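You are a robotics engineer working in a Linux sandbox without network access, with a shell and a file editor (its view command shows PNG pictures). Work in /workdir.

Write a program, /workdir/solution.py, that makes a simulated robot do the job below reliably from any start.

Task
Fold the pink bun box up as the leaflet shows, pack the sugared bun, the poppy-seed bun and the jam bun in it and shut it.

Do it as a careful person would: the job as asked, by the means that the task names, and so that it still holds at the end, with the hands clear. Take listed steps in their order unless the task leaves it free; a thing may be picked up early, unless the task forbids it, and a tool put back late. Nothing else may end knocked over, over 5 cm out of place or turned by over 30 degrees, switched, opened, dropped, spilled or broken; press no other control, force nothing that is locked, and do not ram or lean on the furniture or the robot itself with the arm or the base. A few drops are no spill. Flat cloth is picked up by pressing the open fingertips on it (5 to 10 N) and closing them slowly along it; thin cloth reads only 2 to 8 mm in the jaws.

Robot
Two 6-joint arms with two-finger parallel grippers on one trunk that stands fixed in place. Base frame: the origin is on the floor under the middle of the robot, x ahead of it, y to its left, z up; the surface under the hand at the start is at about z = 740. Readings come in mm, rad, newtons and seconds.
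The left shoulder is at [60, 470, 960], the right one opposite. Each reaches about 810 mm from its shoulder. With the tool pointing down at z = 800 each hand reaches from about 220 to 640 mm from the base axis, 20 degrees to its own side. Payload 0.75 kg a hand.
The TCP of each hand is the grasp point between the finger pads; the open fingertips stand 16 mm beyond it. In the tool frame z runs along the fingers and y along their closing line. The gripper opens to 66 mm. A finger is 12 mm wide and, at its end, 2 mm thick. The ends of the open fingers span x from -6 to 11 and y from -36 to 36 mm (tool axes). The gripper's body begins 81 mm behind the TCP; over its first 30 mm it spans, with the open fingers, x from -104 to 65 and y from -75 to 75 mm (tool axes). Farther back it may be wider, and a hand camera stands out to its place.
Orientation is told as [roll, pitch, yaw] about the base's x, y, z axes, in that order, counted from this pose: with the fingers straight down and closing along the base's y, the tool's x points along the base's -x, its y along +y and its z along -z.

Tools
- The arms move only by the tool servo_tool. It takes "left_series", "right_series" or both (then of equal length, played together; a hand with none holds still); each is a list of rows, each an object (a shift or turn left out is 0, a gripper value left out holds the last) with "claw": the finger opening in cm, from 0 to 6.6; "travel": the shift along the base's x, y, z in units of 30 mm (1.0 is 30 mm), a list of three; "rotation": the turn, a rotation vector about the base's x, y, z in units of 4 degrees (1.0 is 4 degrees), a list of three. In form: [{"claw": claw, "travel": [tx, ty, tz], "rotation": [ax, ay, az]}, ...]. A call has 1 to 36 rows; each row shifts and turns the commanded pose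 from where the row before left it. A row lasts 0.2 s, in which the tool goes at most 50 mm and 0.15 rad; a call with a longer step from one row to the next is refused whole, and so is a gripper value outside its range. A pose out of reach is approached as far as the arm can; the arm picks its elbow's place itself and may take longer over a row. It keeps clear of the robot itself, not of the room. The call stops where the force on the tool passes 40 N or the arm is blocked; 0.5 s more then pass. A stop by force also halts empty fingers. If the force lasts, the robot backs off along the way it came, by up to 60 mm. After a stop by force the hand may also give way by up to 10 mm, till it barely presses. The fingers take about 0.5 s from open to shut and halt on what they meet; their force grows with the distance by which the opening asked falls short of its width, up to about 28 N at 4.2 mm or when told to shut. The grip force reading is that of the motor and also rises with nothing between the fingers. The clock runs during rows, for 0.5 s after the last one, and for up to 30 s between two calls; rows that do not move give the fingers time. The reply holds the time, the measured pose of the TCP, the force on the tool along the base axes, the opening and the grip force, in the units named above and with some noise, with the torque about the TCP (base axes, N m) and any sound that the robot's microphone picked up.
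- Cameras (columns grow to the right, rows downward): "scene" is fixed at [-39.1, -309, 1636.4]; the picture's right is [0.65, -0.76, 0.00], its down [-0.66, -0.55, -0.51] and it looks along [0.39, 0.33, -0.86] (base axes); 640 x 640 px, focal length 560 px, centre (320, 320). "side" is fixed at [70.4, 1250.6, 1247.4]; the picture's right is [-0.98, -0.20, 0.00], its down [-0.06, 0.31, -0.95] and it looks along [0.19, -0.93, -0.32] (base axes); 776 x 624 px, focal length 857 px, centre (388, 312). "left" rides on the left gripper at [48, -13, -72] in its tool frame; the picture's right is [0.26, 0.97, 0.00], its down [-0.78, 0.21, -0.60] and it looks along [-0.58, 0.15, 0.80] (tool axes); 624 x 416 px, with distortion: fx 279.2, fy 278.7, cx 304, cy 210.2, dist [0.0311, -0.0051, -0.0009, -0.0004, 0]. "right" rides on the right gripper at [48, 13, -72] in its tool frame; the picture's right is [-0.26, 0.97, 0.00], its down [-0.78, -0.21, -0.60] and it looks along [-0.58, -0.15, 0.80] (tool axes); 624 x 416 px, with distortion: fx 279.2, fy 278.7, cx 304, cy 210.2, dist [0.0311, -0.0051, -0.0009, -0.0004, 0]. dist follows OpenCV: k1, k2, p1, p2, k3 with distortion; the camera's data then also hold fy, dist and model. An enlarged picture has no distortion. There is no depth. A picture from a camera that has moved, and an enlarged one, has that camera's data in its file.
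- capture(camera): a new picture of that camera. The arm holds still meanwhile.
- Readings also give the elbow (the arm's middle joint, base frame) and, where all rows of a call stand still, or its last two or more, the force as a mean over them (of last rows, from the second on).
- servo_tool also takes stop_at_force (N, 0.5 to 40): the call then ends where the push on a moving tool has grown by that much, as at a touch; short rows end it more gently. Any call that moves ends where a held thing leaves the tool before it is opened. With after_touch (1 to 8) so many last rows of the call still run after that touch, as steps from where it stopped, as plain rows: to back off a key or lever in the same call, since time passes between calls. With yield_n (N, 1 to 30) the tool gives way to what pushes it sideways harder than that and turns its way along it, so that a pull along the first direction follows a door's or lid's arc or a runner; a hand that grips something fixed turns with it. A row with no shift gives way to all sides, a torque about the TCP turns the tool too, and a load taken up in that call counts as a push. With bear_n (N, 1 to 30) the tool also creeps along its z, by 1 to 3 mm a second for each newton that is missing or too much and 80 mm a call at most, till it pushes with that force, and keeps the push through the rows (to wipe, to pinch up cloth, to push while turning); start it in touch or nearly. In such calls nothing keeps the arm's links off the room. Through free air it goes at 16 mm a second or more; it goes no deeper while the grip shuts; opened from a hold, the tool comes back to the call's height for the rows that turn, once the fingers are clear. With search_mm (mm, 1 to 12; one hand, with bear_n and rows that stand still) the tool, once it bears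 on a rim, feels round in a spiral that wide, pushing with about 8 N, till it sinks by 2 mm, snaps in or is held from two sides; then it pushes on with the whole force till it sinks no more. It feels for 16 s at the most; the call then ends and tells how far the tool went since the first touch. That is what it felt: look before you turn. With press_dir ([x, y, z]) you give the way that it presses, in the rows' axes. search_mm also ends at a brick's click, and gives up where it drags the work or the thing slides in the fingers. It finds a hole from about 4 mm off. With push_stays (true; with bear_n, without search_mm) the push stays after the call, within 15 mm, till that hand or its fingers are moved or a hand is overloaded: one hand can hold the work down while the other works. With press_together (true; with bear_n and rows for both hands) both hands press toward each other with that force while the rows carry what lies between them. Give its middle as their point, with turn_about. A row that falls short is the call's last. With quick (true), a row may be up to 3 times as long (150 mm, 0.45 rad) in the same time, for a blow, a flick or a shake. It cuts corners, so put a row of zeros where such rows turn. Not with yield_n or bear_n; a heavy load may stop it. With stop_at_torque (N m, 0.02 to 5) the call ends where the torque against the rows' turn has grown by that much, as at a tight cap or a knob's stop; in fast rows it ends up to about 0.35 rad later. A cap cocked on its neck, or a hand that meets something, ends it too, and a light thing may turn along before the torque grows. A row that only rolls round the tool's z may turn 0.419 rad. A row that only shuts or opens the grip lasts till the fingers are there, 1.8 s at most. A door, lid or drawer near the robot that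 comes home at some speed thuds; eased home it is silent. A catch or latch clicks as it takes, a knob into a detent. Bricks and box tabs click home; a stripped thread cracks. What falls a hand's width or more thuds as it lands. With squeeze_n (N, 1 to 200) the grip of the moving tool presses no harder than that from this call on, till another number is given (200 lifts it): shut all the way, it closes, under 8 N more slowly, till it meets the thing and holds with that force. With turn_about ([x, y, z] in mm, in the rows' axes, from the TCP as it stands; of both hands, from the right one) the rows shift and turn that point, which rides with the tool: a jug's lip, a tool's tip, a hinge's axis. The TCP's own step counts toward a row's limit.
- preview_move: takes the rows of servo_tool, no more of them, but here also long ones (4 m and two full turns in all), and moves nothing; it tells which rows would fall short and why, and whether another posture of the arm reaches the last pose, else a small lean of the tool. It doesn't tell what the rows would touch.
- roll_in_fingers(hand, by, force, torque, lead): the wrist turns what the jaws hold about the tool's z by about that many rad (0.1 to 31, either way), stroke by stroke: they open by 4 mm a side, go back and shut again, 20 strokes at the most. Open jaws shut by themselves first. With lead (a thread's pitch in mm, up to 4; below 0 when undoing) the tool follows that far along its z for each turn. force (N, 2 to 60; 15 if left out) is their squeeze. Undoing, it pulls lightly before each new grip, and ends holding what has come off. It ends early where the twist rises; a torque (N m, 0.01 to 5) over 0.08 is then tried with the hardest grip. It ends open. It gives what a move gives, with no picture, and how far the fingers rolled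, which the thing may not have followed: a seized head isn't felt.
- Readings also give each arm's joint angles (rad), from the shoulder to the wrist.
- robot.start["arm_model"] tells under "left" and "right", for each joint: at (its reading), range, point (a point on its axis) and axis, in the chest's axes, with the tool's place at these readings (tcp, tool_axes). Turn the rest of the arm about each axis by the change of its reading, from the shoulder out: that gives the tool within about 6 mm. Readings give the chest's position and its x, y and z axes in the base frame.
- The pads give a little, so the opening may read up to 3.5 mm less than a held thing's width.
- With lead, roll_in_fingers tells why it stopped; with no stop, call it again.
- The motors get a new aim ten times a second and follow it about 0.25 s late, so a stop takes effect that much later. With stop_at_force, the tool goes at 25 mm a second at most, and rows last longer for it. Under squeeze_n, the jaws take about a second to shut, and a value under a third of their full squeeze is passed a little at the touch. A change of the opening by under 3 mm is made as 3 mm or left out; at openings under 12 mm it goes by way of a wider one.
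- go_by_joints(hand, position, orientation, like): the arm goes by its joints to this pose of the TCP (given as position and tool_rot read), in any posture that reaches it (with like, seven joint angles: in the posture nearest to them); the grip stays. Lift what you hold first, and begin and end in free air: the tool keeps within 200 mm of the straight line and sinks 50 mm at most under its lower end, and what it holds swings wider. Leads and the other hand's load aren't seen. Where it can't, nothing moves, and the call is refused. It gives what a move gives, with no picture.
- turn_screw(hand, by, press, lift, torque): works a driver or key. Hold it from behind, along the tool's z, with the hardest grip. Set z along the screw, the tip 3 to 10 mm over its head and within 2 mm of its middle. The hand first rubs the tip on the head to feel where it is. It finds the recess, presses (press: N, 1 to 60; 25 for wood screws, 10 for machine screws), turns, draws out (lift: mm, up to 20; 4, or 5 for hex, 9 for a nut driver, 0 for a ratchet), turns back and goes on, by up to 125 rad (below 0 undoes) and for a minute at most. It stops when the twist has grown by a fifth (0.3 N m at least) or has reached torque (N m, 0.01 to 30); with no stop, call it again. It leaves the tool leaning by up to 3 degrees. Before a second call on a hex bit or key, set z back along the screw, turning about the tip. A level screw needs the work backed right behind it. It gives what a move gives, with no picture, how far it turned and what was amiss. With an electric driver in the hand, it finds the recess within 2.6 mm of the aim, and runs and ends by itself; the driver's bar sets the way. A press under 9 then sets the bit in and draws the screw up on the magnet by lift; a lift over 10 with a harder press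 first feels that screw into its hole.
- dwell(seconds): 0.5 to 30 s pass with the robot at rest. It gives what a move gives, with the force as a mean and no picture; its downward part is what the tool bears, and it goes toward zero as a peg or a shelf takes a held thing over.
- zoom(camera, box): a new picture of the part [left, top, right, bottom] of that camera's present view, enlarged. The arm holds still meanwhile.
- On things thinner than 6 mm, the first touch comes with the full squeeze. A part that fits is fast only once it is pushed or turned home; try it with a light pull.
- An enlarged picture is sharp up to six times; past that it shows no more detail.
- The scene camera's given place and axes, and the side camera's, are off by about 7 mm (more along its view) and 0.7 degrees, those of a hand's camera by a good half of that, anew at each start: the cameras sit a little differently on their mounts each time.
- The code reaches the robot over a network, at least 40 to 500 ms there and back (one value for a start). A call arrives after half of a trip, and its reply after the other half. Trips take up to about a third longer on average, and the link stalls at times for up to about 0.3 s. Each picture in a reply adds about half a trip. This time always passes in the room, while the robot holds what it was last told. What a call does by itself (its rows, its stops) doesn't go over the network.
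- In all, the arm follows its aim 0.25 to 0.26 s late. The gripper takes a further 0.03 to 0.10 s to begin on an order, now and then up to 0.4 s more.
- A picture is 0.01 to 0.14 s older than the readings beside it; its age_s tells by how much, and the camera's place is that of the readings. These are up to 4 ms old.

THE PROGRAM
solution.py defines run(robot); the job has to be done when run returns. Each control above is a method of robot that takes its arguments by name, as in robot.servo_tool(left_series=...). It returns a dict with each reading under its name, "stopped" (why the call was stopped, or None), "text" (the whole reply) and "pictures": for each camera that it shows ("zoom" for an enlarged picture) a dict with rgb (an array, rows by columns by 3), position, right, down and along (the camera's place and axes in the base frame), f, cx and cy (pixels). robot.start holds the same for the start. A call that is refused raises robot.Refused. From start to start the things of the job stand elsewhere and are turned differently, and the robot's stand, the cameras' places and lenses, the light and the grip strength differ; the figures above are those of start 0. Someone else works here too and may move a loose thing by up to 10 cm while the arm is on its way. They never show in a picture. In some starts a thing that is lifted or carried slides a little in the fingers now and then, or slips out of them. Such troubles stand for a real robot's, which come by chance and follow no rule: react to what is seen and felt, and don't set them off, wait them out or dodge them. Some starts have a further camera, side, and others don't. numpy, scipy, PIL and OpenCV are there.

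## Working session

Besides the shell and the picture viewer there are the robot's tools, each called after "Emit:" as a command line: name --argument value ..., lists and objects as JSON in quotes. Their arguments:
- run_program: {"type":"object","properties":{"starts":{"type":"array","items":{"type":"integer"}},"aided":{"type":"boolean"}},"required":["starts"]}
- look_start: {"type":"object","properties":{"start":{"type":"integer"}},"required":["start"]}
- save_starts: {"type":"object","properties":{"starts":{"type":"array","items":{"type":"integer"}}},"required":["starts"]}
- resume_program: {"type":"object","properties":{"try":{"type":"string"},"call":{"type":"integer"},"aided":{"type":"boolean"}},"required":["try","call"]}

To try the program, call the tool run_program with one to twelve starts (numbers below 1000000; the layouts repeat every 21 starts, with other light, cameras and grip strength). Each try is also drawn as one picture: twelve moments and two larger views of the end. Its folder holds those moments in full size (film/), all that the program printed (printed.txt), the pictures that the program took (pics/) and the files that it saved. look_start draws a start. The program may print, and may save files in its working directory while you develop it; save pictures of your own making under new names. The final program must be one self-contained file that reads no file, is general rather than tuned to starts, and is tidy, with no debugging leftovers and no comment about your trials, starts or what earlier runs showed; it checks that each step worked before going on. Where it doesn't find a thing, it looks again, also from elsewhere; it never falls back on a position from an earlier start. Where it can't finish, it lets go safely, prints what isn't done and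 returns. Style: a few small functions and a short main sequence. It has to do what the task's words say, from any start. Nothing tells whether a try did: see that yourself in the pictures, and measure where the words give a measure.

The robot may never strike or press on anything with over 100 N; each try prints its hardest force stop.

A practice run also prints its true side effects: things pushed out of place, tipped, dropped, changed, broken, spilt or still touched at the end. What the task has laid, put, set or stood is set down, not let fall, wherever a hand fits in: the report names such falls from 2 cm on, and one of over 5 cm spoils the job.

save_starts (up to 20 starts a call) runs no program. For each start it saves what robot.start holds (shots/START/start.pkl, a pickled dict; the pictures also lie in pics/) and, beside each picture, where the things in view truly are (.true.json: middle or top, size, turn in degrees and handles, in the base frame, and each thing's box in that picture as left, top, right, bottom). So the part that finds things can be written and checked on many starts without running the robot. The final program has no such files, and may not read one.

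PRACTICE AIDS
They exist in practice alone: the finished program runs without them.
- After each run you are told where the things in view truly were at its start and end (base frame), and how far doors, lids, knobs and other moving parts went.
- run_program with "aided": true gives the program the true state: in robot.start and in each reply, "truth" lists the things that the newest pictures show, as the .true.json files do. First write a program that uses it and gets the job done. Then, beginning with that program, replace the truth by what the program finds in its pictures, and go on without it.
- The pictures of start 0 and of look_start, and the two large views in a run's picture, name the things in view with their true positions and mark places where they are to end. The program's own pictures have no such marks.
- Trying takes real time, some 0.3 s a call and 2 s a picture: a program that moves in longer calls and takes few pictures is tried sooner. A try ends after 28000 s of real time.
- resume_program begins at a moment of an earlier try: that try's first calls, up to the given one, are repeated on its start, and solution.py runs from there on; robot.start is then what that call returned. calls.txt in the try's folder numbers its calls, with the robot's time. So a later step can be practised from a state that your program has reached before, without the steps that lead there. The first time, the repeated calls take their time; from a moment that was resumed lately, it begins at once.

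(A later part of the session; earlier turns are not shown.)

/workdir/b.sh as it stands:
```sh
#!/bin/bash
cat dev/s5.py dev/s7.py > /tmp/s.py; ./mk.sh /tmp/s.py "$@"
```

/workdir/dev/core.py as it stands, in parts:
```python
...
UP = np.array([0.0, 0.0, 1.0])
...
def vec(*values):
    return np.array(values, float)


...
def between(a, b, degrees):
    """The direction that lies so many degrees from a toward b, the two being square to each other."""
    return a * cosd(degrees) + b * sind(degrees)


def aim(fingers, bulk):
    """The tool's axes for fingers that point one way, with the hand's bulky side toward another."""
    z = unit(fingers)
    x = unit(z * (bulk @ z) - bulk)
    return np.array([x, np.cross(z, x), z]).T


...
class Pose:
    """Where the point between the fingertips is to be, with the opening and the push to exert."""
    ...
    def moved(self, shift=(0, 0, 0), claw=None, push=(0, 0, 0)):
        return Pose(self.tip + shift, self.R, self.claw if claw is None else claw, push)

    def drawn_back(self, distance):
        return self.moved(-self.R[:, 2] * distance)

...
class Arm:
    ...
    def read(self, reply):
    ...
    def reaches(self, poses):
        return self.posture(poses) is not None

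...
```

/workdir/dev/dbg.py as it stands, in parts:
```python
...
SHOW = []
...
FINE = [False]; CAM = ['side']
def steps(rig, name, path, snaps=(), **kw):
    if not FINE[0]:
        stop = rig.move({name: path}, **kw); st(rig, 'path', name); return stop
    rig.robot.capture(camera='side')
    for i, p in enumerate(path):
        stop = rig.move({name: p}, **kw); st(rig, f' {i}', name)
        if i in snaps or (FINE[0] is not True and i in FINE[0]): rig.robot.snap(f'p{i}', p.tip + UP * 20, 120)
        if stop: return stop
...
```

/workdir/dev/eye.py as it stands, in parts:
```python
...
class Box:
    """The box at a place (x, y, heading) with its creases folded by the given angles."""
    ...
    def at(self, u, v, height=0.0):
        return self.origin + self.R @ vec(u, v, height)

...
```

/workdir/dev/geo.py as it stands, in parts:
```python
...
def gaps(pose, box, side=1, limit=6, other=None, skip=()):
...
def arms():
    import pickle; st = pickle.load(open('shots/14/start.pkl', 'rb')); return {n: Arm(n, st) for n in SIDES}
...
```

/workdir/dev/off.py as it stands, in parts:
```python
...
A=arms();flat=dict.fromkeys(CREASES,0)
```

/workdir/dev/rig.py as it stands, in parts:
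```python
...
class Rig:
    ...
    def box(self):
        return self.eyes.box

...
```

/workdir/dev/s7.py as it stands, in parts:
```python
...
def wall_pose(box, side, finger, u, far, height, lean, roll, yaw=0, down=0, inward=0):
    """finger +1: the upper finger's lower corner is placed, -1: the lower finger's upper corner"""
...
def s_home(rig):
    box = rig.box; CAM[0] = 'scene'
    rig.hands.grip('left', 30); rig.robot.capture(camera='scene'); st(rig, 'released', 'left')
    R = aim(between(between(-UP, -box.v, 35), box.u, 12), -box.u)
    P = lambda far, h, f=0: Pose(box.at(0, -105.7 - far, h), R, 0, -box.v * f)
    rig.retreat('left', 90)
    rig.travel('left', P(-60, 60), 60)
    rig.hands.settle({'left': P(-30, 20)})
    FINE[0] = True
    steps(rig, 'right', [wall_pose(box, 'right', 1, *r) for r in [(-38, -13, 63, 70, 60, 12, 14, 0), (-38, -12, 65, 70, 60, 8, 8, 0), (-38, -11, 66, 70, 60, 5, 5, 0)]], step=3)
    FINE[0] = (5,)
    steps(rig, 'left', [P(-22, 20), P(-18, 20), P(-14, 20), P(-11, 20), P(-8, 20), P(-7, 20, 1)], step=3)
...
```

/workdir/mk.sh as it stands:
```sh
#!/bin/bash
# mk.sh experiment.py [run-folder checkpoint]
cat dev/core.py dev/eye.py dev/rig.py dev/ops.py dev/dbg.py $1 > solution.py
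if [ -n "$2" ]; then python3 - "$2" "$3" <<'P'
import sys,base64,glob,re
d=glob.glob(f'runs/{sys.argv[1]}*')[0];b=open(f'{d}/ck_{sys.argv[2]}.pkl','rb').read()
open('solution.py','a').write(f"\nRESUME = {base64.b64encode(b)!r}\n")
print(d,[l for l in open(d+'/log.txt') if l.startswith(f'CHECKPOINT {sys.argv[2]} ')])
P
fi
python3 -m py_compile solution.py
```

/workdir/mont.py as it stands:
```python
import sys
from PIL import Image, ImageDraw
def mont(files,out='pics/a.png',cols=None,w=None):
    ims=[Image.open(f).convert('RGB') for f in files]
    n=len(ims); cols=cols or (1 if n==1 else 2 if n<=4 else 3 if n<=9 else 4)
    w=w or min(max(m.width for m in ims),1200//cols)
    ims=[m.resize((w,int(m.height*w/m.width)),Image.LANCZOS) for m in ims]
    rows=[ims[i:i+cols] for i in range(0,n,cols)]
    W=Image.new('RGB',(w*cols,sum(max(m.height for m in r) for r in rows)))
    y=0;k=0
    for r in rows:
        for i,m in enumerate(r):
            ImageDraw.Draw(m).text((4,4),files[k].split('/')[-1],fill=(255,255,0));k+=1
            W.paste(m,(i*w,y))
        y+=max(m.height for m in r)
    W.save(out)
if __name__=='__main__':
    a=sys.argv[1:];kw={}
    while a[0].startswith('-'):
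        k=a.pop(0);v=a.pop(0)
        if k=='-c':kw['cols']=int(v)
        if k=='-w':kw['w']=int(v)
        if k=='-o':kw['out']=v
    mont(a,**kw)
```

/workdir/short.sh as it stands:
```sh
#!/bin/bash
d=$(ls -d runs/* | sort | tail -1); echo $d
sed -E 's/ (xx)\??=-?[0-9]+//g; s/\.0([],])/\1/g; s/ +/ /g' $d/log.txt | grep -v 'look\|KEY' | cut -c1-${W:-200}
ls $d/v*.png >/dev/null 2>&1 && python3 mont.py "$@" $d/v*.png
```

```bash
cd /workdir && W=260 ./short.sh
```

```text
runs/062_start10
== home
released t=567 l tip[ 8.3 105. 5.2] off[-1.3 0.8 -2.8] F[0.6 0.2 1.7] w30.0 | [358, 198, 741] -3 t0 back?=85 lbe=87 rw=-1 rbe=90 rfe=89 ro=89 rt=91 ri=76
 0 t=580 r tip[ -6.7 -106. 49.1] off[ 1.8 -2.7 -2.4] F[-1.9 -1.3 12.7] w64.6 | [358, 198, 745] -3 t2 back=85 lbe=87 rw=-1 rbe=89 rfe=89 ro=89 rt=94 ri=72
 1 t=582 r tip[ -6.7 -101.8 49.4] off[ 1.2 0.4 -4.1] F[0.8 2.1 4.9] w64.0 | [358, 198, 742] -3 t1 back=85 lbe=87 rw=-1 rbe=89 rfe=89 ro=89 rt=94 ri=72
 2 t=583 r tip[ -7. -101.9 52.3] off[ 0.4 -0.3 -2.2] F[-2.1 -2.2 5.3] w63.6 | [356, 197, 741] -2 t0 back=81 lbe=87 rw=-1 rbe=89 rfe=89 ro=89 rt=67 ri=86
 0 t=585 l tip[ 0.2 -82.2 18.5] off[ 0.2 1.5 -1.5] F[0. 1.5 0.8] w0.0 | [356, 197, 741] -2 t0 back=81 lbe=87 rw=-1 rbe=89 rfe=89 ro=89 rt=65 ri=94
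 1 t=586 l tip[ 1.7 -87.1 19.1] off[ 1.7 0.6 -0.9] F[-0.5 0.9 -0.3] w0.0 | [356, 197, 741] -2 t0 back=81 lbe=87 rw=-1 rbe=89 rfe=89 ro=89 rt=64 ri=100
 2 t=588 l tip[ 0.8 -90.4 18.2] off[ 0.8 1.3 -1.8] F[ 0.6 1.3 -0.6] w0.0 | [356, 196, 741] -2 t0 back=81 lbe=87 rw=-1 rbe=89 rfe=89 ro=89 rt=63 ri=104
 3 t=589 l tip[ 1.5 -93.9 19.8] off[ 1.5 0.8 -0.2] F[-0.7 0.9 -0.7] w0.0 | [355, 196, 741] -2 t0 back=81 lbe=87 rw=-1 rbe=90 rfe=89 ro=90 rt=63 ri=108
 4 t=591 l tip[ 1.4 -96.3 18.7] off[ 1.4 1.4 -1.3] F[0.2 0.7 0.7] w0.0 | [355, 196, 741] -2 t0 back=81 lbe=87 rw=-1 rbe=90 rfe=90 ro=90 rt=63 ri=111
 5 t=592 l tip[ 0.4 -98. 19.4] off[ 0.4 0.7 -0.6] F[ 0.3 2.6 -1.1] w0.0 | [355, 196, 741] -2 t0 back=81 lbe=87 rw=-1 rbe=90 rfe=90 ro=90 rt=63 ri=113
TRUE [355, 196, 741] -2 t0 back=81 lbe=87 rw=-1 rbe=90 rfe=90 ro=90 rt=64 ri=113
CHECKPOINT home 401
== click
 0 t=596 r tip[ -6.5 -103.4 51.5] off[ 1.2 -0.7 -2. ] F[-0.7 -1.6 8.5] w64.0 | [356, 195, 742] -2 t0 back=82 lbe=87 rw=-1 rbe=90 rfe=90 ro=90 rt=65 ri=111
 1 t=597 r tip[ -6.4 -103.9 50.9] off[ 1.6 -1.2 -1.5] F[ 0.3 -1.6 12.9] w64.4 | [357, 195, 741] -2 t0 back=82 lbe=87 rw=-1 rbe=90 rfe=90 ro=90 rt=70 ri=107
 2 t=599 r tip[ -6.2 -105.3 50.1] off[ 2.1 -1.6 -1.4] F[-1.3 -1.8 17.5] w65.0 | [357, 195, 741] -3 t0 back=82 lbe=87 rw=-1 rbe=90 rfe=89 ro=90 rt=74 ri=103
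 3 t=600 r tip[ -6.2 -105. 49.6] off[ 2.3 -1.8 -0.9] F[-1. -5.9 24.6] w65.8 | [357, 195, 741] -3 t0 back=82 lbe=87 rw=-1 rbe=91 rfe=90 ro=90 rt=74 ri=103
 4 t=601 r tip[ -6.2 -105.1 49.5] off[ 2.3 -1.8 -1. ] F[ 1. -3.4 24.4] w66.0 | [357, 195, 741] -3 t0 back=82 lbe=87 rw=-1 rbe=91 rfe=90 ro=90 rt=74 ri=103
off t=603 l tip[ 0.3 -69.4 29.6] off[ 0.3 -0.7 -0.4] F[-0.8 0.4 -0.5] w0.0 | [357, 195, 741] -3 t0 back=82 lbe=87 rw=-1 rbe=91 rfe=90 ro=90 rt=74 ri=103
TRUE [357, 195, 741] -3 t0 back=82 lbe=87 rw=-1 rbe=91 rfe=90 ro=90 rt=74 ri=103
CHECKPOINT click 413
== free
free t=612 r tip[ -23.8 -156.7 84.3] off[-3.5 1.7 -1.7] F[-1.3 -0.5 -0.9] w63.6 | [357, 195, 741] -3 t0 back=77 lbe=87 rw=-1 rbe=89 rfe=89 ro=89 rt=51 ri=88
TRUE [357, 195, 741] -3 t0 back=77 lbe=87 rw=-1 rbe=89 rfe=89 ro=89 rt=51 ri=88
CHECKPOINT free 420
```

```bash
cd /workdir && python3 - <<'E'
s=open('dev/s7.py').read()
s=s.replace('''    box = rig.box; CAM[0] = 'scene'
    FINE[0] = (4,)
''','''    box = rig.box; CAM[0] = 'scene'
    g = rig.arms['left'].goal; FINE[0] = True
    steps(rig, 'left', [g.moved(-box.v * d - UP * 4, push=-box.v * f) for d, f in ((1, 2), (2, 3), (3, 4), (3, 6))], step=3)
    FINE[0] = (4,)
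''')
open('dev/s7.py','w').write(s)
E
./b.sh 062 home
```

```text
runs/062_start10 ['CHECKPOINT home 401\n']
```

Emit:
resume_program --try "062_start10" --call 401 --aided true

```text
start 10: the program ran to its end; ended at 617 s after 23 calls; force stops 1, the hardest at 40 N; side effects: none; picture: runs/063_start10/film.png
truly, at the start (base frame, mm): pink bun box middle [320.0, 189.0, 741.0], turned -112.0 degrees; sugared bun middle [425.0, -267.0, 762.0], turned -126.0 degrees; pink bun box inside top [324.0, 188.0, 742.0], turned -112.0 degrees; poppy-seed bun middle [357.0, -216.0, 762.0], turned -57.0 degrees; jam bun middle [289.0, -165.0, 762.0], turned 14.0 degrees; bun platter middle [357.0, -216.0, 745.0], turned 54.0 degrees; pink bun box right inner wall middle [244.0, 1.0, 741.0], turned to 0.0 degrees (shut 90.0, open 0.0); pink bun box right outer wall middle [269.0, 62.0, 741.0], turned to -0.0 degrees (shut 90.0, open 0.0); pink bun box right front ear middle [196.0, 102.0, 741.0], turned to -0.0 degrees (shut 90.0, open 0.0); pink bun box right wall top middle [256.0, 31.0, 741.0], turned to 0.0 degrees (shut 90.0, open 0.0); pink bun box right back ear middle [349.0, 40.0, 741.0], turned to 0.0 degrees (shut 90.0, open 0.0); pink bun box front wall middle [242.0, 221.0, 741.0], turned to 0.0 degrees (shut 90.0, open 0.0); pink bun box right lid wing middle [432.0, 14.0, 741.0], turned to 0.0 degrees (shut 90.0, open 0.0); pink bun box back wall middle [399.0, 157.0, 741.0], turned to -0.0 degrees (shut 90.0, open 0.0); pink bun box lid middle [476.0, 126.0, 741.0], turned to -0.0 degrees (shut 90.0, open 0.0); pink bun box left front ear middle [291.0, 338.0, 741.0], turned to -0.0 degrees (shut 90.0, open 0.0)
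truly, at the end (base frame, mm): pink bun box middle [360.0, 192.0, 741.0], turned -92.0 degrees; sugared bun middle [425.0, -267.0, 762.0], turned -126.0 degrees; pink bun box inside top [364.0, 192.0, 742.0], turned -92.0 degrees; poppy-seed bun middle [357.0, -216.0, 762.0], turned -57.0 degrees; jam bun middle [289.0, -165.0, 762.0], turned 14.0 degrees; pink bun box right wall top middle [356.0, 87.0, 805.0], turned to 51.3 degrees (shut 90.0, open 0.0); pink bun box front wall middle [303.0, 194.0, 772.0], turned to 84.1 degrees (shut 90.0, open 0.0); pink bun box right front ear middle [323.0, 89.0, 773.0], turned to 89.3 degrees (shut 90.0, open 0.0); pink bun box right outer wall middle [356.0, 85.0, 772.0], turned to 88.7 degrees (shut 90.0, open 0.0); pink bun box lid middle [439.0, 189.0, 852.0], turned to -0.3 degrees (shut 90.0, open 0.0); pink bun box right inner wall middle [357.0, 109.0, 784.0], turned to 87.5 degrees (shut 90.0, open 0.0); pink bun box right back ear middle [393.0, 87.0, 775.0], turned to 89.1 degrees (shut 90.0, open 0.0); pink bun box back wall middle [420.0, 190.0, 771.0], turned to 76.9 degrees (shut 90.0, open 0.0); pink bun box right lid wing middle [436.0, 69.0, 853.0], turned to -1.1 degrees (shut 90.0, open 0.0); pink bun box left back ear middle [400.0, 295.0, 775.0], turned to 87.1 degrees (shut 90.0, open 0.0); pink bun box tuck flap middle [458.0, 189.0, 930.0], turned to -0.0 degrees (shut 90.0, open 0.0)
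truly, parts that move: pink bun box right inner wall turns from 90 (shut) to 0 (open) degrees: 0 at the start, 0 to 115 on the way, 87.5 at the end; pink bun box right outer wall turns from 90 (shut) to 0 (open) degrees: -0 at the start, -0 to 90 on the way, 88.7 at the end; pink bun box right front ear turns from 90 (shut) to 0 (open) degrees: -0 at the start, -0 to 89.6 on the way, 89.3 at the end; pink bun box right wall top turns from 90 (shut) to 0 (open) degrees: 0 at the start, 0 to 94.3 on the way, 51.3 at the end; pink bun box right back ear turns from 90 (shut) to 0 (open) degrees: 0 at the start, 0 to 92 on the way, 89.1 at the end; pink bun box front wall turns from 90 (shut) to 0 (open) degrees: 0 at the start, 0 to 84.7 on the way, 84.1 at the end; pink bun box right lid wing turns from 90 (shut) to 0 (open) degrees: 0 at the start, -1.1 to 0 on the way, -1.1 at the end; pink bun box back wall turns from 90 (shut) to 0 (open) degrees: -0 at the start, -0 to 84.6 on the way, 76.9 at the end
```

```bash
cd /workdir && W=260 ./short.sh
```

```text
runs/063_start10
== click
 0 t=596 l tip[ 0.5 -101.7 17.5] off[ 0.5 -2. 1.5] F[-0.4 2.1 1.1] w0.0 | [355, 195, 741] -1 t0 back=82 lbe=87 rw=-1 rbe=90 rfe=90 ro=90 rt=65 ri=115
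 1 t=597 l tip[ -0.7 -102.1 16.3] off[-0.7 -1.4 0.3] F[ 1. 3.1 -0.9] w0.0 | [356, 195, 741] -1 t0 back=82 lbe=87 rw=-1 rbe=90 rfe=90 ro=90 rt=65 ri=115
 2 t=598 l tip[ 0.2 -102.5 16.2] off[ 0.2 -0.8 0.2] F[-0.2 5.4 -0.9] w0.0 | [356, 194, 741] -1 t0 back=82 lbe=87 rw=-1 rbe=90 rfe=90 ro=90 rt=65 ri=115
 3 t=600 l tip[ 0.3 -103. 16.5] off[ 0.3 -1.3 0.5] F[-0. 7.9 -1.5] w0.0 | [356, 194, 741] 0 t0 back=82 lbe=87 rw=-1 rbe=90 rfe=90 ro=90 rt=65 ri=115
 0 t=602 r tip[ -3.9 -105.1 51.2] off[ 3.8 -2.5 -2.3] F[ 0.1 -4.9 10.3] w64.0 | [358, 192, 741] -1 t0 back=82 lbe=87 rw=-1 rbe=90 rfe=90 ro=90 rt=65 ri=113
 1 t=603 r tip[ -3.6 -106.4 50.2] off[ 4.4 -3.7 -2.3] F[-0.8 -7.1 15.5] w64.6 | [358, 192, 741] -2 t0 back=82 lbe=87 rw=-1 rbe=90 rfe=90 ro=90 rt=71 ri=107
 2 t=604 r tip[ -3.5 -108. 49.7] off[ 4.8 -4.3 -1.8] F[-0.1 -5.1 18.3] w64.8 | [359, 191, 741] -2 t0 back=82 lbe=87 rw=-1 rbe=90 rfe=90 ro=90 rt=74 ri=104
 STOP 605.5 stopped in row 3 (right hand): the force on the tool passed its limit at 40 N (the readings are from after the stop) (hand on the other arm); the comm
 3 t=606 r tip[ -2.9 -107.3 50.1] off[0. 0. 0.] F[-0. -1.3 1.8] w63.6 | [360, 192, 741] -2 t0 back=82 lbe=87 rw=-1 rbe=90 rfe=90 ro=90 rt=72 ri=105
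off t=607 l tip[ 9. -59.3 20. ] off[ 9. 12.4 -6. ] F[ 0.5 0.2 -1.8] w0.0 | [360, 192, 741] -2 t0 back=81 lbe=87 rw=-1 rbe=91 rfe=90 ro=90 rt=69 ri=92
CHEAT place [360. 192. -2.] [358.9 197.7 -3.8]
TRUE [360, 192, 741] -2 t0 back=81 lbe=87 rw=-1 rbe=91 rfe=90 ro=90 rt=68 ri=92
CHECKPOINT click 416
== free
free t=614 r tip[ -23.3 -155.2 81.3] off[-2. 0.8 -4.7] F[-0.6 0.1 -2.3] w63.6 | [360, 192, 741] -2 t0 back=77 lbe=87 rw=-1 rbe=89 rfe=89 ro=89 rt=51 ri=88
TRUE [360, 192, 741] -2 t0 back=77 lbe=87 rw=-1 rbe=89 rfe=89 ro=89 rt=51 ri=88
CHECKPOINT free 424
```

View /workdir/runs/063_start10/film.png

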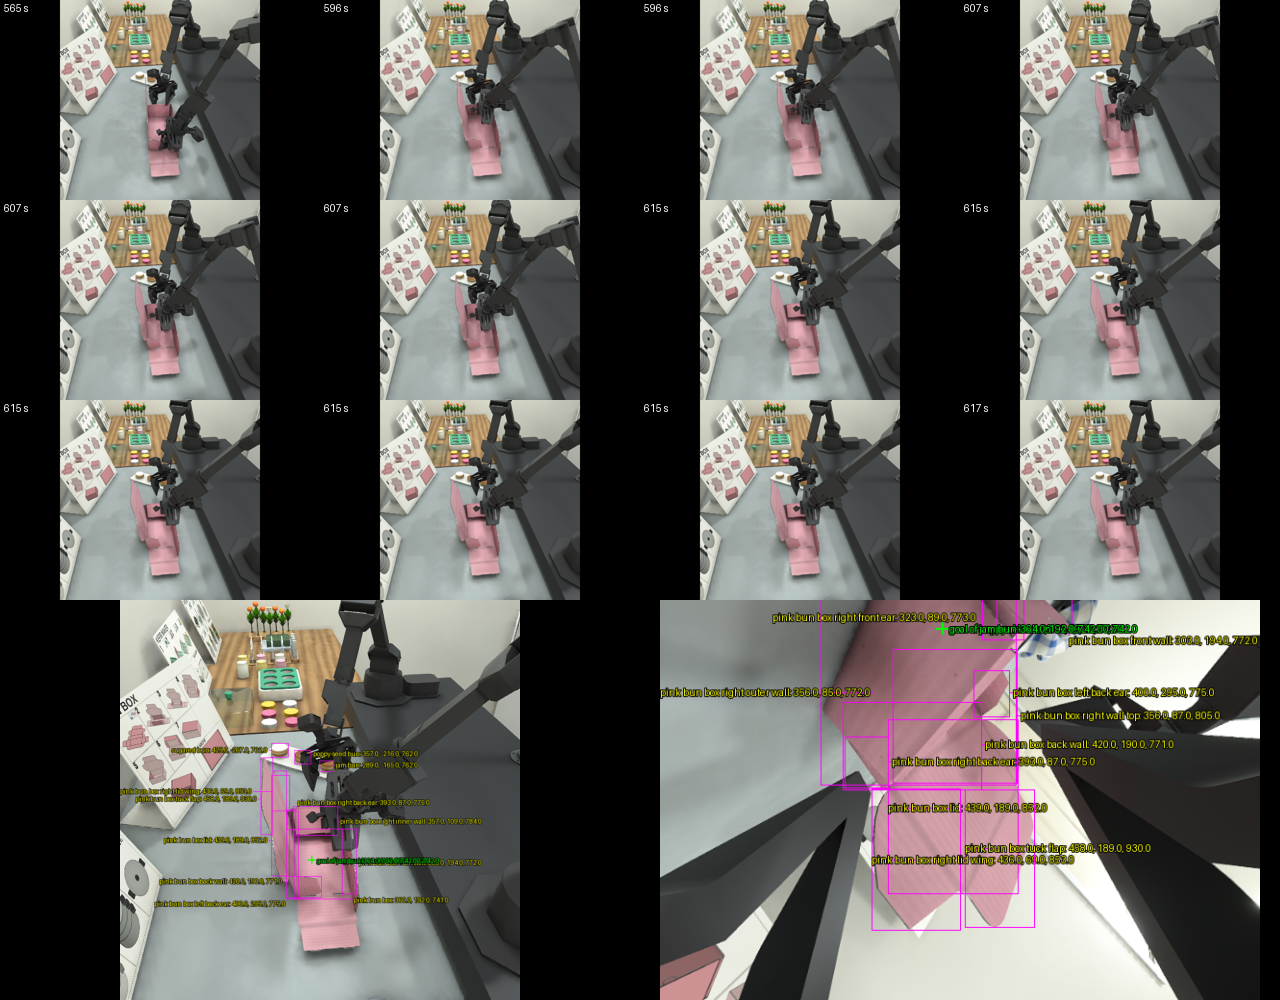

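```bash
cd /workdir && cat dev/off.py dev/geo.py; ls runs/063_start10/film
```

```text
for f in ('core','eye','rig','ops','geo'): exec(open(f'/workdir/dev/{f}.py').read())
np.set_printoptions(precision=1, suppress=True, linewidth=220)
A=arms();flat=dict.fromkeys(CREASES,0)
"""Offline clearance tool."""
from scipy.spatial import ConvexHull
def hand_parts(w, side):
    P = {}
    for s, n in ((1, 'f+'), (-1, 'f-')):
        pts = []
        for d, x0, x1, y0, y1 in ((0, -4.9, 4.9, 0, 2.3), (50, -23, 15, 4.9, 24), (66, -34, 24, 6.5, 26.5)):
            pts += [(x, s * (w / 2 + y), -d) for x in (x0, x1) for y in (y0, y1)]
        P[n] = pts
        P['c' + n[1]] = [(x, s * (w / 2 + y), -d) for x in (-32, 22) for y in (7, 27) for d in (66, 87)]
    B = lambda x, y, d: [(a, b, -c) for a in x for b in y for c in d]
    P['rail'] = B((-32, 22), (-78, 78), (86, 115)); P['cam'] = B((33, 57), (-13 * side - 13, -13 * side + 13), (82, 107))
    P['motor'] = B((-50, 8), (-24, 24), (100, 150)); P['brk'] = B((-80, -45), (-15, 15), (120, 150))
    P['d405'] = [(x, y, -d) for x, d in ((-116, 108), (-80, 128), (-96, 156), (-135, 138)) for y in (-26, 26)]
    P['wrist'] = B((-48, 20), (-32, 32), (150, 240))
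    return {k: np.array(v, float) for k, v in P.items()}
def surface(pts, n=5):
    h = ConvexHull(pts); out = []
    for t in pts[h.simplices]:
        out += [(t[0] * i + t[1] * j + t[2] * (n - i - j)) / n for i in range(n + 1) for j in range(n + 1 - i)]
    return np.array(out)
_g = np.mgrid[-290:290:3, -290:290:3].reshape(2, -1).T
_fine = outline_samples(1.5)
CLOUD_PANEL = np.concatenate([np.full(MASKS[i][_g[:, 1] + 300, _g[:, 0] + 300].sum(), i) for i in range(len(PANELS))] + [_fine[0]])
CLOUD = np.vstack([np.c_[_g, _g[:, 0] * 0][MASKS[i][_g[:, 1] + 300, _g[:, 0] + 300]] for i in range(len(PANELS))] + [_fine[1]]).astype(float)
def short(k): return ''.join(w[0] for w in k.split()) if ' ' in k else k
def gaps(pose, box, side=1, limit=6, other=None, skip=()):
    out = {}; C = (box.points(CLOUD_PANEL, CLOUD) - pose.tip) @ pose.R
    if other is not None: O = (np.vstack([surface(p) for p in hand_parts(other.claw, -side).values()]) @ other.R.T + other.tip - pose.tip) @ pose.R
    for n, pts in hand_parts(pose.claw, side).items():
        eq = ConvexHull(pts).equations; d = (C @ eq[:, :3].T + eq[:, 3]).max(1) - 0.9
        for i in np.unique(CLOUD_PANEL[d < limit]): out[f'{n}/{short(NAMES[i])}'] = d[CLOUD_PANEL == i].min()
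        W = pts @ pose.R.T + pose.tip
        if W[:, 2].min() - TABLE < limit: out[n + '/table'] = W[:, 2].min() - TABLE
        S = surface(pts) @ pose.R.T + pose.tip; g = np.maximum(S[:, 0] - 152, S[:, 2] - 882).min()
        if g < limit + 10: out[n + '/STAND'] = g
        if other is not None:
            g = (O @ eq[:, :3].T + eq[:, 3]).max(1).min()
            if g < limit + 20: out[n + '/HAND'] = g
    return {k: round(float(v)) for k, v in out.items() if not any(k.startswith(s) for s in skip)}
def draw(items, out='pics/a.png', views=((200, 25), (270, 5)), size=330, k=0.75):
    cols = []
    for box, poses in items:
        col = []
        for az, el in views:
            f = -vec(cosd(az) * cosd(el), sind(az) * cosd(el), sind(el)); r = unit(np.cross(f, UP)); dn = np.cross(f, r)
            c = box.at(0, 0, 70) * .5 + poses[0][0].tip * .5 + UP * 20; polys = []
            for i, (_, _, _, o) in enumerate(PANELS.values()): polys.append((box.points(np.full(len(o), i), np.c_[o, o[:, 0] * 0]), (230, 150, 170)))
            for pose, side in poses:
                for pts in hand_parts(pose.claw, side).values():
                    W = pts @ pose.R.T + pose.tip
                    polys += [(W[t], (110, 110, 120)) for t in ConvexHull(pts).simplices]
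            im = np.full((size, size, 3), 255, np.uint8); Z = np.full((size, size), 1e9); yy, xx = np.mgrid[:size, :size]
            for P, colr in polys:
                q = np.c_[(P - c) @ r * k + size / 2, (P - c) @ dn * k + size / 2]; z = (P - c) @ f
                m = cv2.fillPoly(np.zeros((size, size), np.uint8), [np.round(q).astype(np.int32)], 1) > 0
                co = np.linalg.lstsq(np.c_[q, np.ones(len(q))], z, rcond=None)[0]; zz = np.clip(co[0] * xx + co[1] * yy + co[2], z.min(), z.max()); m &= zz < Z
                nrm = np.linalg.svd(P - P.mean(0))[2][2]; Z[m] = zz[m]; im[m] = np.array(colr) * (.55 + .45 * abs(nrm @ unit(vec(.3, .5, .8))))
            col.append(im)
        cols.append(np.vstack(col))
    cv2.imwrite(out, np.hstack(cols)[..., ::-1])
class Fake:
    start = {}
def arms():
    import pickle; st = pickle.load(open('shots/14/start.pkl', 'rb')); return {n: Arm(n, st) for n in SIDES}
def reach(arm, poses):
    q = vec(0, 0, 1.5, 0, 1.5, 0); out = []
    for p in poses:
        try: q = arm.joints_for(p, q); out.append(np.degrees(q).round().astype(int)[2:].tolist())
        except Trouble as e: out.append('far' if 'reach' in str(e) else 'joint')
    return out
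00_565s.png
01_596s.png
02_596s.png
03_607s.png
04_607s.png
05_607s.png
06_615s.png
07_615s.png
08_615s.png
09_615s.png
10_615s.png
11_617s.png
```

```bash
cd /workdir && cat > /tmp/g1.py <<'E'
exec(open('/workdir/dev/off.py').read())
STEPS=[0,0];SHOW=[]
exec(open('/workdir/dev/s7.py').read())
ang=dict(flat); ang.update({'front':84,'back':82,'right outer':90,'right top':70,'right inner':110,'right front ear':90,'right back ear':90,'left back ear':88,'left inner':15})
box=Box(vec(350,180,0),ang)
pr=wall_pose(box,'right',1,-38,-12,63,70,60,11)
print('press',gaps(pr,box,-1))
for lean in (35,45,52):
  for pitch in (0,12,25):
    for bulk,nm in ((-box.u,'-u'),(box.v,'+v')):
      for h in (10,20):
        p=Pose(box.at(0,-105.7+8,h),aim(between(between(-UP,-box.v,lean),box.u,pitch),bulk),0)
        print(lean,pitch,nm,h,A['left'].reaches([p.drawn_back(60),p]),gaps(p,box,1,other=pr))
E
python3 /tmp/g1.py
```

```text
press {'f+/rfe': 2, 'f+/ro': 1, 'f+/rt': -1, 'f+/ri': -1, 'f-/ro': 5}
35 0 -u 10 True {'f+/base': 6, 'f+/rbe': 4, 'f+/rfe': 3, 'f+/ro': 5, 'f+/ri': 0, 'f+/HAND': 8, 'c+/HAND': 11, 'f-/rbe': 4, 'f-/rfe': 3, 'f-/ro': 5, 'f-/ri': 2, 'rail/HAND': 15, 'cam/back': 4, 'cam/lid': 4}
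35 0 -u 20 True {'f+/rbe': 3, 'f+/rfe': 3, 'f+/ro': 5, 'f+/ri': 1, 'f+/HAND': 8, 'c+/HAND': 15, 'f-/rbe': 3, 'f-/rfe': 3, 'f-/ro': 5, 'f-/ri': 1, 'f-/HAND': 21, 'rail/HAND': 19, 'cam/lid': 5}
35 0 +v 10 True {'f+/base': 5, 'f+/rbe': 6, 'f+/rfe': 3, 'f+/ro': 3, 'f+/ri': -1, 'f+/HAND': 13, 'c+/HAND': 11, 'f-/base': 5, 'f-/rbe': 3, 'f-/rfe': 5, 'f-/ro': 3, 'f-/ri': -1, 'f-/HAND': 19, 'rail/front': -1, 'rail/back': -1, 'rail/lid': -14}
35 0 +v 20 True {'f+/rbe': 6, 'f+/rfe': 4, 'f+/ro': 3, 'f+/ri': -1, 'f+/HAND': 13, 'c+/HAND': 17, 'f-/rbe': 4, 'f-/rfe': 5, 'f-/ro': 3, 'f-/ri': -1, 'f-/HAND': 19, 'rail/lid': -13}
35 12 -u 10 True {'f+/base': 6, 'f+/rbe': 4, 'f+/rfe': 3, 'f+/ro': 4, 'f+/ri': 0, 'f+/HAND': 3, 'c+/HAND': 5, 'f-/base': 6, 'f-/front': 6, 'f-/rbe': 4, 'f-/rfe': 3, 'f-/ro': 4, 'f-/ri': 2, 'rail/front': 2, 'rail/HAND': 8, 'motor/front': 5}
35 12 -u 20 True {'f+/rbe': 4, 'f+/rfe': 3, 'f+/ro': 4, 'f+/ri': 0, 'f+/HAND': 0, 'c+/HAND': 10, 'f-/rbe': 4, 'f-/rfe': 3, 'f-/ro': 5, 'f-/ri': 1, 'f-/HAND': 21, 'rail/front': 3, 'rail/HAND': 13}
35 12 +v 10 True {'f+/base': 4, 'f+/rfe': 2, 'f+/ro': 3, 'f+/ri': -1, 'f+/HAND': 10, 'c+/HAND': 10, 'f-/base': 4, 'f-/rbe': 4, 'f-/rfe': 4, 'f-/ro': 3, 'f-/ri': -2, 'f-/HAND': 21, 'c-/HAND': 22, 'rail/front': -9, 'rail/lid': 1, 'rail/HAND': 22, 'cam/HAND': 15}
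35 12 +v 20 True {'f+/rbe': 5, 'f+/rfe': 2, 'f+/ro': 3, 'f+/ri': -2, 'f+/HAND': 7, 'c+/HAND': 13, 'f-/rbe': 5, 'f-/rfe': 5, 'f-/ro': 3, 'f-/ri': -1, 'f-/HAND': 21, 'c-/HAND': 24, 'rail/front': -2, 'rail/lid': 2, 'cam/HAND': 19}
35 25 -u 10 True {'f+/base': 4, 'f+/front': -1, 'f+/rbe': 5, 'f+/rfe': 2, 'f+/ro': 4, 'f+/ri': -1, 'f+/HAND': 2, 'c+/front': -3, 'c+/rfe': 6, 'c+/ri': 6, 'c+/HAND': 3, 'f-/base': 5, 'f-/front': -2, 'f-/rbe': 5, 'f-/rfe': 4, 'f-/ro': 4, 'f-/ri': 1, 'c-/front': -6, 'rail/front': -15, 'rail/HAND': 4, 'motor/front': 1}
35 25 -u 20 True {'f+/front': 0, 'f+/rbe': 4, 'f+/rfe': 2, 'f+/ro': 4, 'f+/rt': 3, 'f+/ri': 0, 'f+/HAND': -3, 'c+/front': 2, 'c+/HAND': 7, 'f-/front': -1, 'f-/rbe': 4, 'f-/rfe': 3, 'f-/ro': 4, 'f-/ri': 1, 'f-/HAND': 21, 'c-/front': -5, 'rail/front': -15, 'rail/HAND': 7}
35 25 +v 10 True {'f+/base': 5, 'f+/front': 1, 'f+/rfe': 2, 'f+/ro': 3, 'f+/ri': -1, 'f+/HAND': 7, 'c+/front': -1, 'c+/HAND': 8, 'f-/base': 5, 'f-/rbe': 5, 'f-/rfe': 2, 'f-/ro': 3, 'f-/ri': -1, 'f-/HAND': 7, 'c-/HAND': 9, 'rail/front': -14, 'rail/HAND': 20, 'cam/HAND': 6, 'motor/front': 2, 'd405/front': 0}
35 25 +v 20 True {'f+/front': 3, 'f+/rbe': 5, 'f+/rfe': 2, 'f+/ro': 2, 'f+/ri': -1, 'f+/HAND': 5, 'c+/front': 3, 'c+/HAND': 9, 'f-/rbe': 5, 'f-/rfe': 3, 'f-/ro': 2, 'f-/ri': -1, 'f-/HAND': 9, 'c-/HAND': 11, 'rail/front': -7, 'rail/HAND': 24, 'cam/HAND': 11, 'd405/front': 4}
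45 0 -u 10 True {'f+/base': 6, 'f+/rbe': 4, 'f+/rfe': 4, 'f+/ro': 5, 'f+/ri': 1, 'f+/HAND': 17, 'c+/HAND': 17, 'f-/base': 6, 'f-/rbe': 4, 'f-/rfe': 4, 'f-/ro': 5, 'f-/ri': 2, 'cam/back': 2, 'cam/lid': 4}
45 0 -u 20 True {'f+/rbe': 4, 'f+/rfe': 3, 'f+/ro': 5, 'f+/ri': 1, 'f+/HAND': 15, 'c+/HAND': 23, 'f-/rbe': 3, 'f-/rfe': 3, 'f-/ro': 5, 'f-/ri': 2, 'f-/HAND': 20, 'cam/back': 3, 'cam/lid': 4}
45 0 +v 10 True {'f+/base': 4, 'f+/rbe': 6, 'f+/rfe': 4, 'f+/ro': 3, 'f+/ri': -1, 'f+/HAND': 21, 'c+/HAND': 17, 'f-/base': 4, 'f-/rbe': 4, 'f-/rfe': 5, 'f-/ro': 3, 'f-/ri': -1, 'f-/HAND': 22, 'rail/front': -10, 'rail/back': -11, 'rail/lid': -15, 'd405/base': 3, 'd405/table': 4}
45 0 +v 20 True {'f+/rbe': 5, 'f+/rfe': 4, 'f+/ro': 3, 'f+/ri': -1, 'f+/HAND': 17, 'c+/HAND': 24, 'f-/rbe': 5, 'f-/rfe': 5, 'f-/ro': 3, 'f-/ri': -1, 'f-/HAND': 21, 'rail/front': -3, 'rail/back': -4, 'rail/lid': -14, 'd405/lbe': 6}
45 12 -u 10 True {'f+/base': 5, 'f+/rbe': 4, 'f+/rfe': 3, 'f+/ro': 4, 'f+/ri': 0, 'f+/HAND': 12, 'c+/HAND': 12, 'f-/base': 5, 'f-/front': 5, 'f-/rbe': 4, 'f-/rfe': 4, 'f-/ro': 5, 'f-/ri': 2, 'rail/base': 5, 'rail/front': 1, 'rail/HAND': 23, 'motor/front': -5}
45 12 -u 20 True {'f+/rbe': 4, 'f+/rfe': 3, 'f+/ro': 4, 'f+/ri': 1, 'f+/HAND': 8, 'c+/HAND': 17, 'f-/front': 6, 'f-/rbe': 4, 'f-/rfe': 3, 'f-/ro': 4, 'f-/ri': 1, 'f-/HAND': 20, 'rail/front': 1, 'motor/front': 2}
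45 12 +v 10 True {'f+/base': 4, 'f+/rfe': 3, 'f+/ro': 3, 'f+/ri': -1, 'f+/HAND': 20, 'c+/HAND': 18, 'f-/base': 3, 'f-/rbe': 5, 'f-/rfe': 4, 'f-/ro': 3, 'f-/ri': -1, 'f-/HAND': 21, 'c-/HAND': 21, 'rail/front': -15, 'rail/back': 5, 'rail/lid': 0, 'cam/HAND': 22, 'd405/base': -1, 'd405/table': 0}
45 12 +v 20 True {'f+/rbe': 5, 'f+/rfe': 3, 'f+/ro': 3, 'f+/ri': -1, 'f+/HAND': 16, 'c+/HAND': 18, 'f-/rbe': 6, 'f-/rfe': 5, 'f-/ro': 3, 'f-/ri': 0, 'f-/HAND': 21, 'c-/HAND': 24, 'rail/front': -13, 'rail/lid': 1}
45 25 -u 10 True {'f+/base': 5, 'f+/front': -1, 'f+/rbe': 5, 'f+/rfe': 2, 'f+/ro': 4, 'f+/ri': -1, 'f+/HAND': 10, 'c+/front': -5, 'c+/HAND': 10, 'f-/base': 5, 'f-/front': -2, 'f-/rbe': 5, 'f-/rfe': 3, 'f-/ro': 3, 'f-/ri': 1, 'c-/front': -7, 'rail/base': 1, 'rail/front': -15, 'rail/table': 0, 'rail/HAND': 16, 'motor/front': -8}
45 25 -u 20 True {'f+/front': 0, 'f+/rbe': 5, 'f+/rfe': 2, 'f+/ro': 4, 'f+/ri': 0, 'f+/HAND': 4, 'c+/front': -1, 'c+/HAND': 14, 'f-/front': -2, 'f-/rbe': 5, 'f-/rfe': 3, 'f-/ro': 4, 'f-/ri': 1, 'f-/HAND': 20, 'c-/front': -6, 'rail/front': -15, 'rail/HAND': 21, 'motor/front': -1}
45 25 +v 10 True {'f+/base': 4, 'f+/front': 0, 'f+/rfe': 2, 'f+/ro': 3, 'f+/ri': 0, 'f+/HAND': 18, 'c+/front': -5, 'c+/HAND': 17, 'f-/base': 4, 'f-/rbe': 6, 'f-/rfe': 3, 'f-/ro': 3, 'f-/ri': -1, 'f-/HAND': 18, 'c-/HAND': 17, 'rail/front': -15, 'rail/table': 5, 'cam/HAND': 17, 'motor/front': -3, 'brk/front': 6, 'd405/base': 1, 'd405/front': 2, 'd405/table': 3, 'wrist/front': 5}
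45 25 +v 20 True {'f+/front': 0, 'f+/rbe': 5, 'f+/rfe': 2, 'f+/ro': 3, 'f+/ri': -1, 'f+/HAND': 14, 'c+/front': -1, 'c+/HAND': 14, 'f-/rbe': 6, 'f-/rfe': 3, 'f-/ro': 3, 'f-/ri': -1, 'f-/HAND': 14, 'c-/HAND': 14, 'rail/front': -15, 'cam/HAND': 22, 'motor/front': 2, 'd405/front': 4}
52 0 -u 10 True {'f+/base': 5, 'f+/rbe': 4, 'f+/rfe': 4, 'f+/ro': 5, 'f+/ri': 1, 'f+/HAND': 23, 'c+/HAND': 23, 'f-/base': 6, 'f-/rbe': 3, 'f-/rfe': 3, 'f-/ro': 5, 'f-/ri': 1, 'rail/base': 0, 'rail/table': 1, 'cam/back': 1, 'cam/lid': 4}
52 0 -u 20 True {'f+/rbe': 3, 'f+/rfe': 3, 'f+/ro': 5, 'f+/ri': 1, 'f+/HAND': 21, 'f-/rbe': 3, 'f-/rfe': 3, 'f-/ro': 5, 'f-/ri': 2, 'f-/HAND': 19, 'cam/back': 2, 'cam/lid': 4}
52 0 +v 10 True {'f+/base': 4, 'f+/rbe': 5, 'f+/rfe': 4, 'f+/ro': 3, 'f+/ri': -1, 'f+/HAND': 23, 'c+/HAND': 23, 'f-/base': 4, 'f-/rbe': 4, 'f-/rfe': 5, 'f-/ro': 3, 'f-/ri': -1, 'f-/HAND': 23, 'rail/front': -15, 'rail/back': -15, 'rail/lid': -15, 'd405/base': -15, 'd405/table': -15}
52 0 +v 20 True {'f+/rbe': 5, 'f+/rfe': 4, 'f+/ro': 3, 'f+/ri': 0, 'f+/HAND': 17, 'f-/rbe': 5, 'f-/rfe': 5, 'f-/ro': 3, 'f-/ri': 0, 'f-/HAND': 21, 'rail/front': -9, 'rail/back': -11, 'rail/lid': -15, 'd405/base': -6, 'd405/table': -5}
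52 12 -u 10 True {'f+/base': 5, 'f+/rbe': 5, 'f+/rfe': 3, 'f+/ro': 4, 'f+/ri': 0, 'f+/HAND': 17, 'c+/HAND': 17, 'f-/base': 5, 'f-/front': 5, 'f-/rbe': 4, 'f-/rfe': 3, 'f-/ro': 4, 'f-/ri': 1, 'c-/front': 6, 'rail/base': -4, 'rail/front': -1, 'rail/table': -4, 'motor/front': -11}
52 12 -u 20 True {'f+/rbe': 4, 'f+/rfe': 3, 'f+/ro': 4, 'f+/ri': 1, 'f+/HAND': 14, 'c+/HAND': 22, 'f-/front': 5, 'f-/rbe': 4, 'f-/rfe': 3, 'f-/ro': 4, 'f-/ri': 1, 'f-/HAND': 19, 'rail/base': 3, 'rail/front': 0, 'motor/front': -5}
52 12 +v 10 True {'f+/base': 4, 'f+/rfe': 3, 'f+/ro': 3, 'f+/ri': -1, 'f+/table': 6, 'f+/HAND': 22, 'c+/HAND': 24, 'f-/base': 4, 'f-/rbe': 5, 'f-/rfe': 3, 'f-/ro': 3, 'f-/ri': 0, 'c-/HAND': 24, 'rail/front': -15, 'rail/back': 0, 'rail/lid': -2, 'd405/base': -14, 'd405/table': -18}
52 12 +v 20 True {'f+/rbe': 6, 'f+/rfe': 4, 'f+/ro': 3, 'f+/ri': 0, 'f+/HAND': 18, 'c+/HAND': 22, 'f-/rbe': 6, 'f-/rfe': 4, 'f-/ro': 3, 'f-/ri': 0, 'f-/HAND': 22, 'c-/HAND': 23, 'rail/front': -15, 'rail/lid': -1, 'd405/base': -7, 'd405/table': -8}
52 25 -u 10 True {'f+/base': 4, 'f+/front': -1, 'f+/rbe': 5, 'f+/rfe': 3, 'f+/ro': 4, 'f+/ri': 0, 'f+/HAND': 15, 'c+/front': -5, 'c+/HAND': 15, 'f-/base': 5, 'f-/front': -2, 'f-/rbe': 5, 'f-/rfe': 3, 'f-/ro': 4, 'f-/ri': 1, 'c-/front': -7, 'rail/base': -7, 'rail/front': -15, 'rail/table': -12, 'motor/front': -14, 'wrist/front': 5}
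52 25 -u 20 True {'f+/front': 0, 'f+/rbe': 5, 'f+/rfe': 2, 'f+/ro': 4, 'f+/ri': 0, 'f+/HAND': 9, 'c+/front': -3, 'c+/HAND': 18, 'f-/front': -2, 'f-/rbe': 5, 'f-/rfe': 3, 'f-/ro': 4, 'f-/ri': 1, 'f-/HAND': 19, 'c-/front': -7, 'rail/base': 0, 'rail/front': -15, 'rail/table': -2, 'motor/front': -7}
52 25 +v 10 True {'f+/base': 4, 'f+/front': -1, 'f+/rfe': 2, 'f+/ro': 3, 'f+/ri': 0, 'f+/table': 6, 'f+/HAND': 24, 'c+/front': -6, 'c+/HAND': 22, 'f-/base': 3, 'f-/rfe': 3, 'f-/ro': 3, 'f-/ri': -1, 'f-/HAND': 24, 'c-/HAND': 22, 'rail/front': -15, 'rail/table': -7, 'cam/HAND': 25, 'motor/front': -8, 'brk/front': 2, 'd405/base': -8, 'd405/table': -11, 'wrist/front': -5}
52 25 +v 20 True {'f+/front': 0, 'f+/rbe': 6, 'f+/rfe': 3, 'f+/ro': 3, 'f+/ri': -1, 'f+/HAND': 19, 'c+/front': -5, 'c+/HAND': 18, 'f-/rbe': 6, 'f-/rfe': 3, 'f-/ro': 3, 'f-/ri': -1, 'f-/HAND': 20, 'c-/HAND': 18, 'rail/front': -15, 'rail/table': 3, 'motor/front': -2, 'd405/base': -2, 'd405/table': -1, 'wrist/front': 0}
```

```bash
cd /workdir && python3 - <<'E'
s=open('dev/s7.py').read()
s=s.replace('''    steps(rig, 'left', [g.moved(-box.v * d - UP * 4, push=-box.v * f) for d, f in ((1, 2), (2, 3), (3, 4), (3, 6))], step=3)
''','''    g = Pose(g.tip + box.u * 2, aim(between(between(-UP, -box.v, 46), box.u, 5), -box.u), 0)
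    steps(rig, 'left', [g.moved(-box.v * d - UP * 6, push=-box.v * f) for d, f in ((-3, 0), (2, 3), (3, 4))], step=3, turn=3)
''')
open('dev/s7.py','w').write(s)
E
./b.sh 062 home
```

```text
runs/062_start10 ['CHECKPOINT home 401\n']
```

Emit:
resume_program --try "062_start10" --call 401 --aided true

```text
start 10: the program ran to its end; ended at 619 s after 24 calls; force stops 0; side effects: none; picture: runs/064_start10/film.png
truly, at the start (base frame, mm): pink bun box middle [320.0, 189.0, 741.0], turned -112.0 degrees; sugared bun middle [425.0, -267.0, 762.0], turned -126.0 degrees; pink bun box inside top [324.0, 188.0, 742.0], turned -112.0 degrees; poppy-seed bun middle [357.0, -216.0, 762.0], turned -57.0 degrees; jam bun middle [289.0, -165.0, 762.0], turned 14.0 degrees; bun platter middle [357.0, -216.0, 745.0], turned 54.0 degrees; pink bun box right inner wall middle [244.0, 1.0, 741.0], turned to 0.0 degrees (shut 90.0, open 0.0); pink bun box right outer wall middle [269.0, 62.0, 741.0], turned to -0.0 degrees (shut 90.0, open 0.0); pink bun box right front ear middle [196.0, 102.0, 741.0], turned to -0.0 degrees (shut 90.0, open 0.0); pink bun box right wall top middle [256.0, 31.0, 741.0], turned to 0.0 degrees (shut 90.0, open 0.0); pink bun box right back ear middle [349.0, 40.0, 741.0], turned to 0.0 degrees (shut 90.0, open 0.0); pink bun box front wall middle [242.0, 221.0, 741.0], turned to 0.0 degrees (shut 90.0, open 0.0); pink bun box right lid wing middle [432.0, 14.0, 741.0], turned to 0.0 degrees (shut 90.0, open 0.0); pink bun box back wall middle [399.0, 157.0, 741.0], turned to -0.0 degrees (shut 90.0, open 0.0); pink bun box lid middle [476.0, 126.0, 741.0], turned to -0.0 degrees (shut 90.0, open 0.0); pink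 bun box left front ear middle [291.0, 338.0, 741.0], turned to -0.0 degrees (shut 90.0, open 0.0)
truly, at the end (base frame, mm): pink bun box middle [360.0, 193.0, 741.0], turned -94.0 degrees; sugared bun middle [425.0, -267.0, 762.0], turned -126.0 degrees; pink bun box inside top [364.0, 192.0, 742.0], turned -94.0 degrees; poppy-seed bun middle [357.0, -216.0, 762.0], turned -57.0 degrees; jam bun middle [289.0, -165.0, 762.0], turned 14.0 degrees; pink bun box right wall top middle [352.0, 89.0, 803.0], turned to 93.1 degrees (shut 90.0, open 0.0); pink bun box lid middle [423.0, 188.0, 855.0], turned to -0.5 degrees (shut 90.0, open 0.0); pink bun box front wall middle [305.0, 197.0, 772.0], turned to 87.0 degrees (shut 90.0, open 0.0); pink bun box right front ear middle [321.0, 92.0, 772.0], turned to 89.5 degrees (shut 90.0, open 0.0); pink bun box right outer wall middle [352.0, 87.0, 772.0], turned to 89.5 degrees (shut 90.0, open 0.0); pink bun box right inner wall middle [352.0, 92.0, 772.0], turned to 86.2 degrees (shut 90.0, open 0.0); pink bun box back wall middle [416.0, 188.0, 772.0], turned to 85.3 degrees (shut 90.0, open 0.0); pink bun box right lid wing middle [415.0, 67.0, 856.0], turned to -1.1 degrees (shut 90.0, open 0.0); pink bun box right back ear middle [385.0, 87.0, 772.0], turned to 89.4 degrees (shut 90.0, open 0.0); pink bun box left back ear middle [400.0, 295.0, 772.0], turned to 87.1 degrees (shut 90.0, open 0.0); pink bun box tuck flap middle [430.0, 187.0, 935.0], turned to -0.0 degrees (shut 90.0, open 0.0)
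truly, parts that move: pink bun box right inner wall turns from 90 (shut) to 0 (open) degrees: 0 at the start, 0 to 114.1 on the way, 86.2 at the end; pink bun box right outer wall turns from 90 (shut) to 0 (open) degrees: -0 at the start, -0 to 90 on the way, 89.5 at the end; pink bun box right front ear turns from 90 (shut) to 0 (open) degrees: -0 at the start, -0 to 89.5 on the way, 89.5 at the end; pink bun box right wall top turns from 90 (shut) to 0 (open) degrees: 0 at the start, 0 to 93.1 on the way, 93.1 at the end; pink bun box right back ear turns from 90 (shut) to 0 (open) degrees: 0 at the start, 0 to 90.3 on the way, 89.4 at the end; pink bun box front wall turns from 90 (shut) to 0 (open) degrees: 0 at the start, 0 to 87 on the way, 87 at the end; pink bun box right lid wing turns from 90 (shut) to 0 (open) degrees: 0 at the start, -1.1 to 0 on the way, -1.1 at the end; pink bun box back wall turns from 90 (shut) to 0 (open) degrees: -0 at the start, -0 to 85.3 on the way, 85.3 at the end
```

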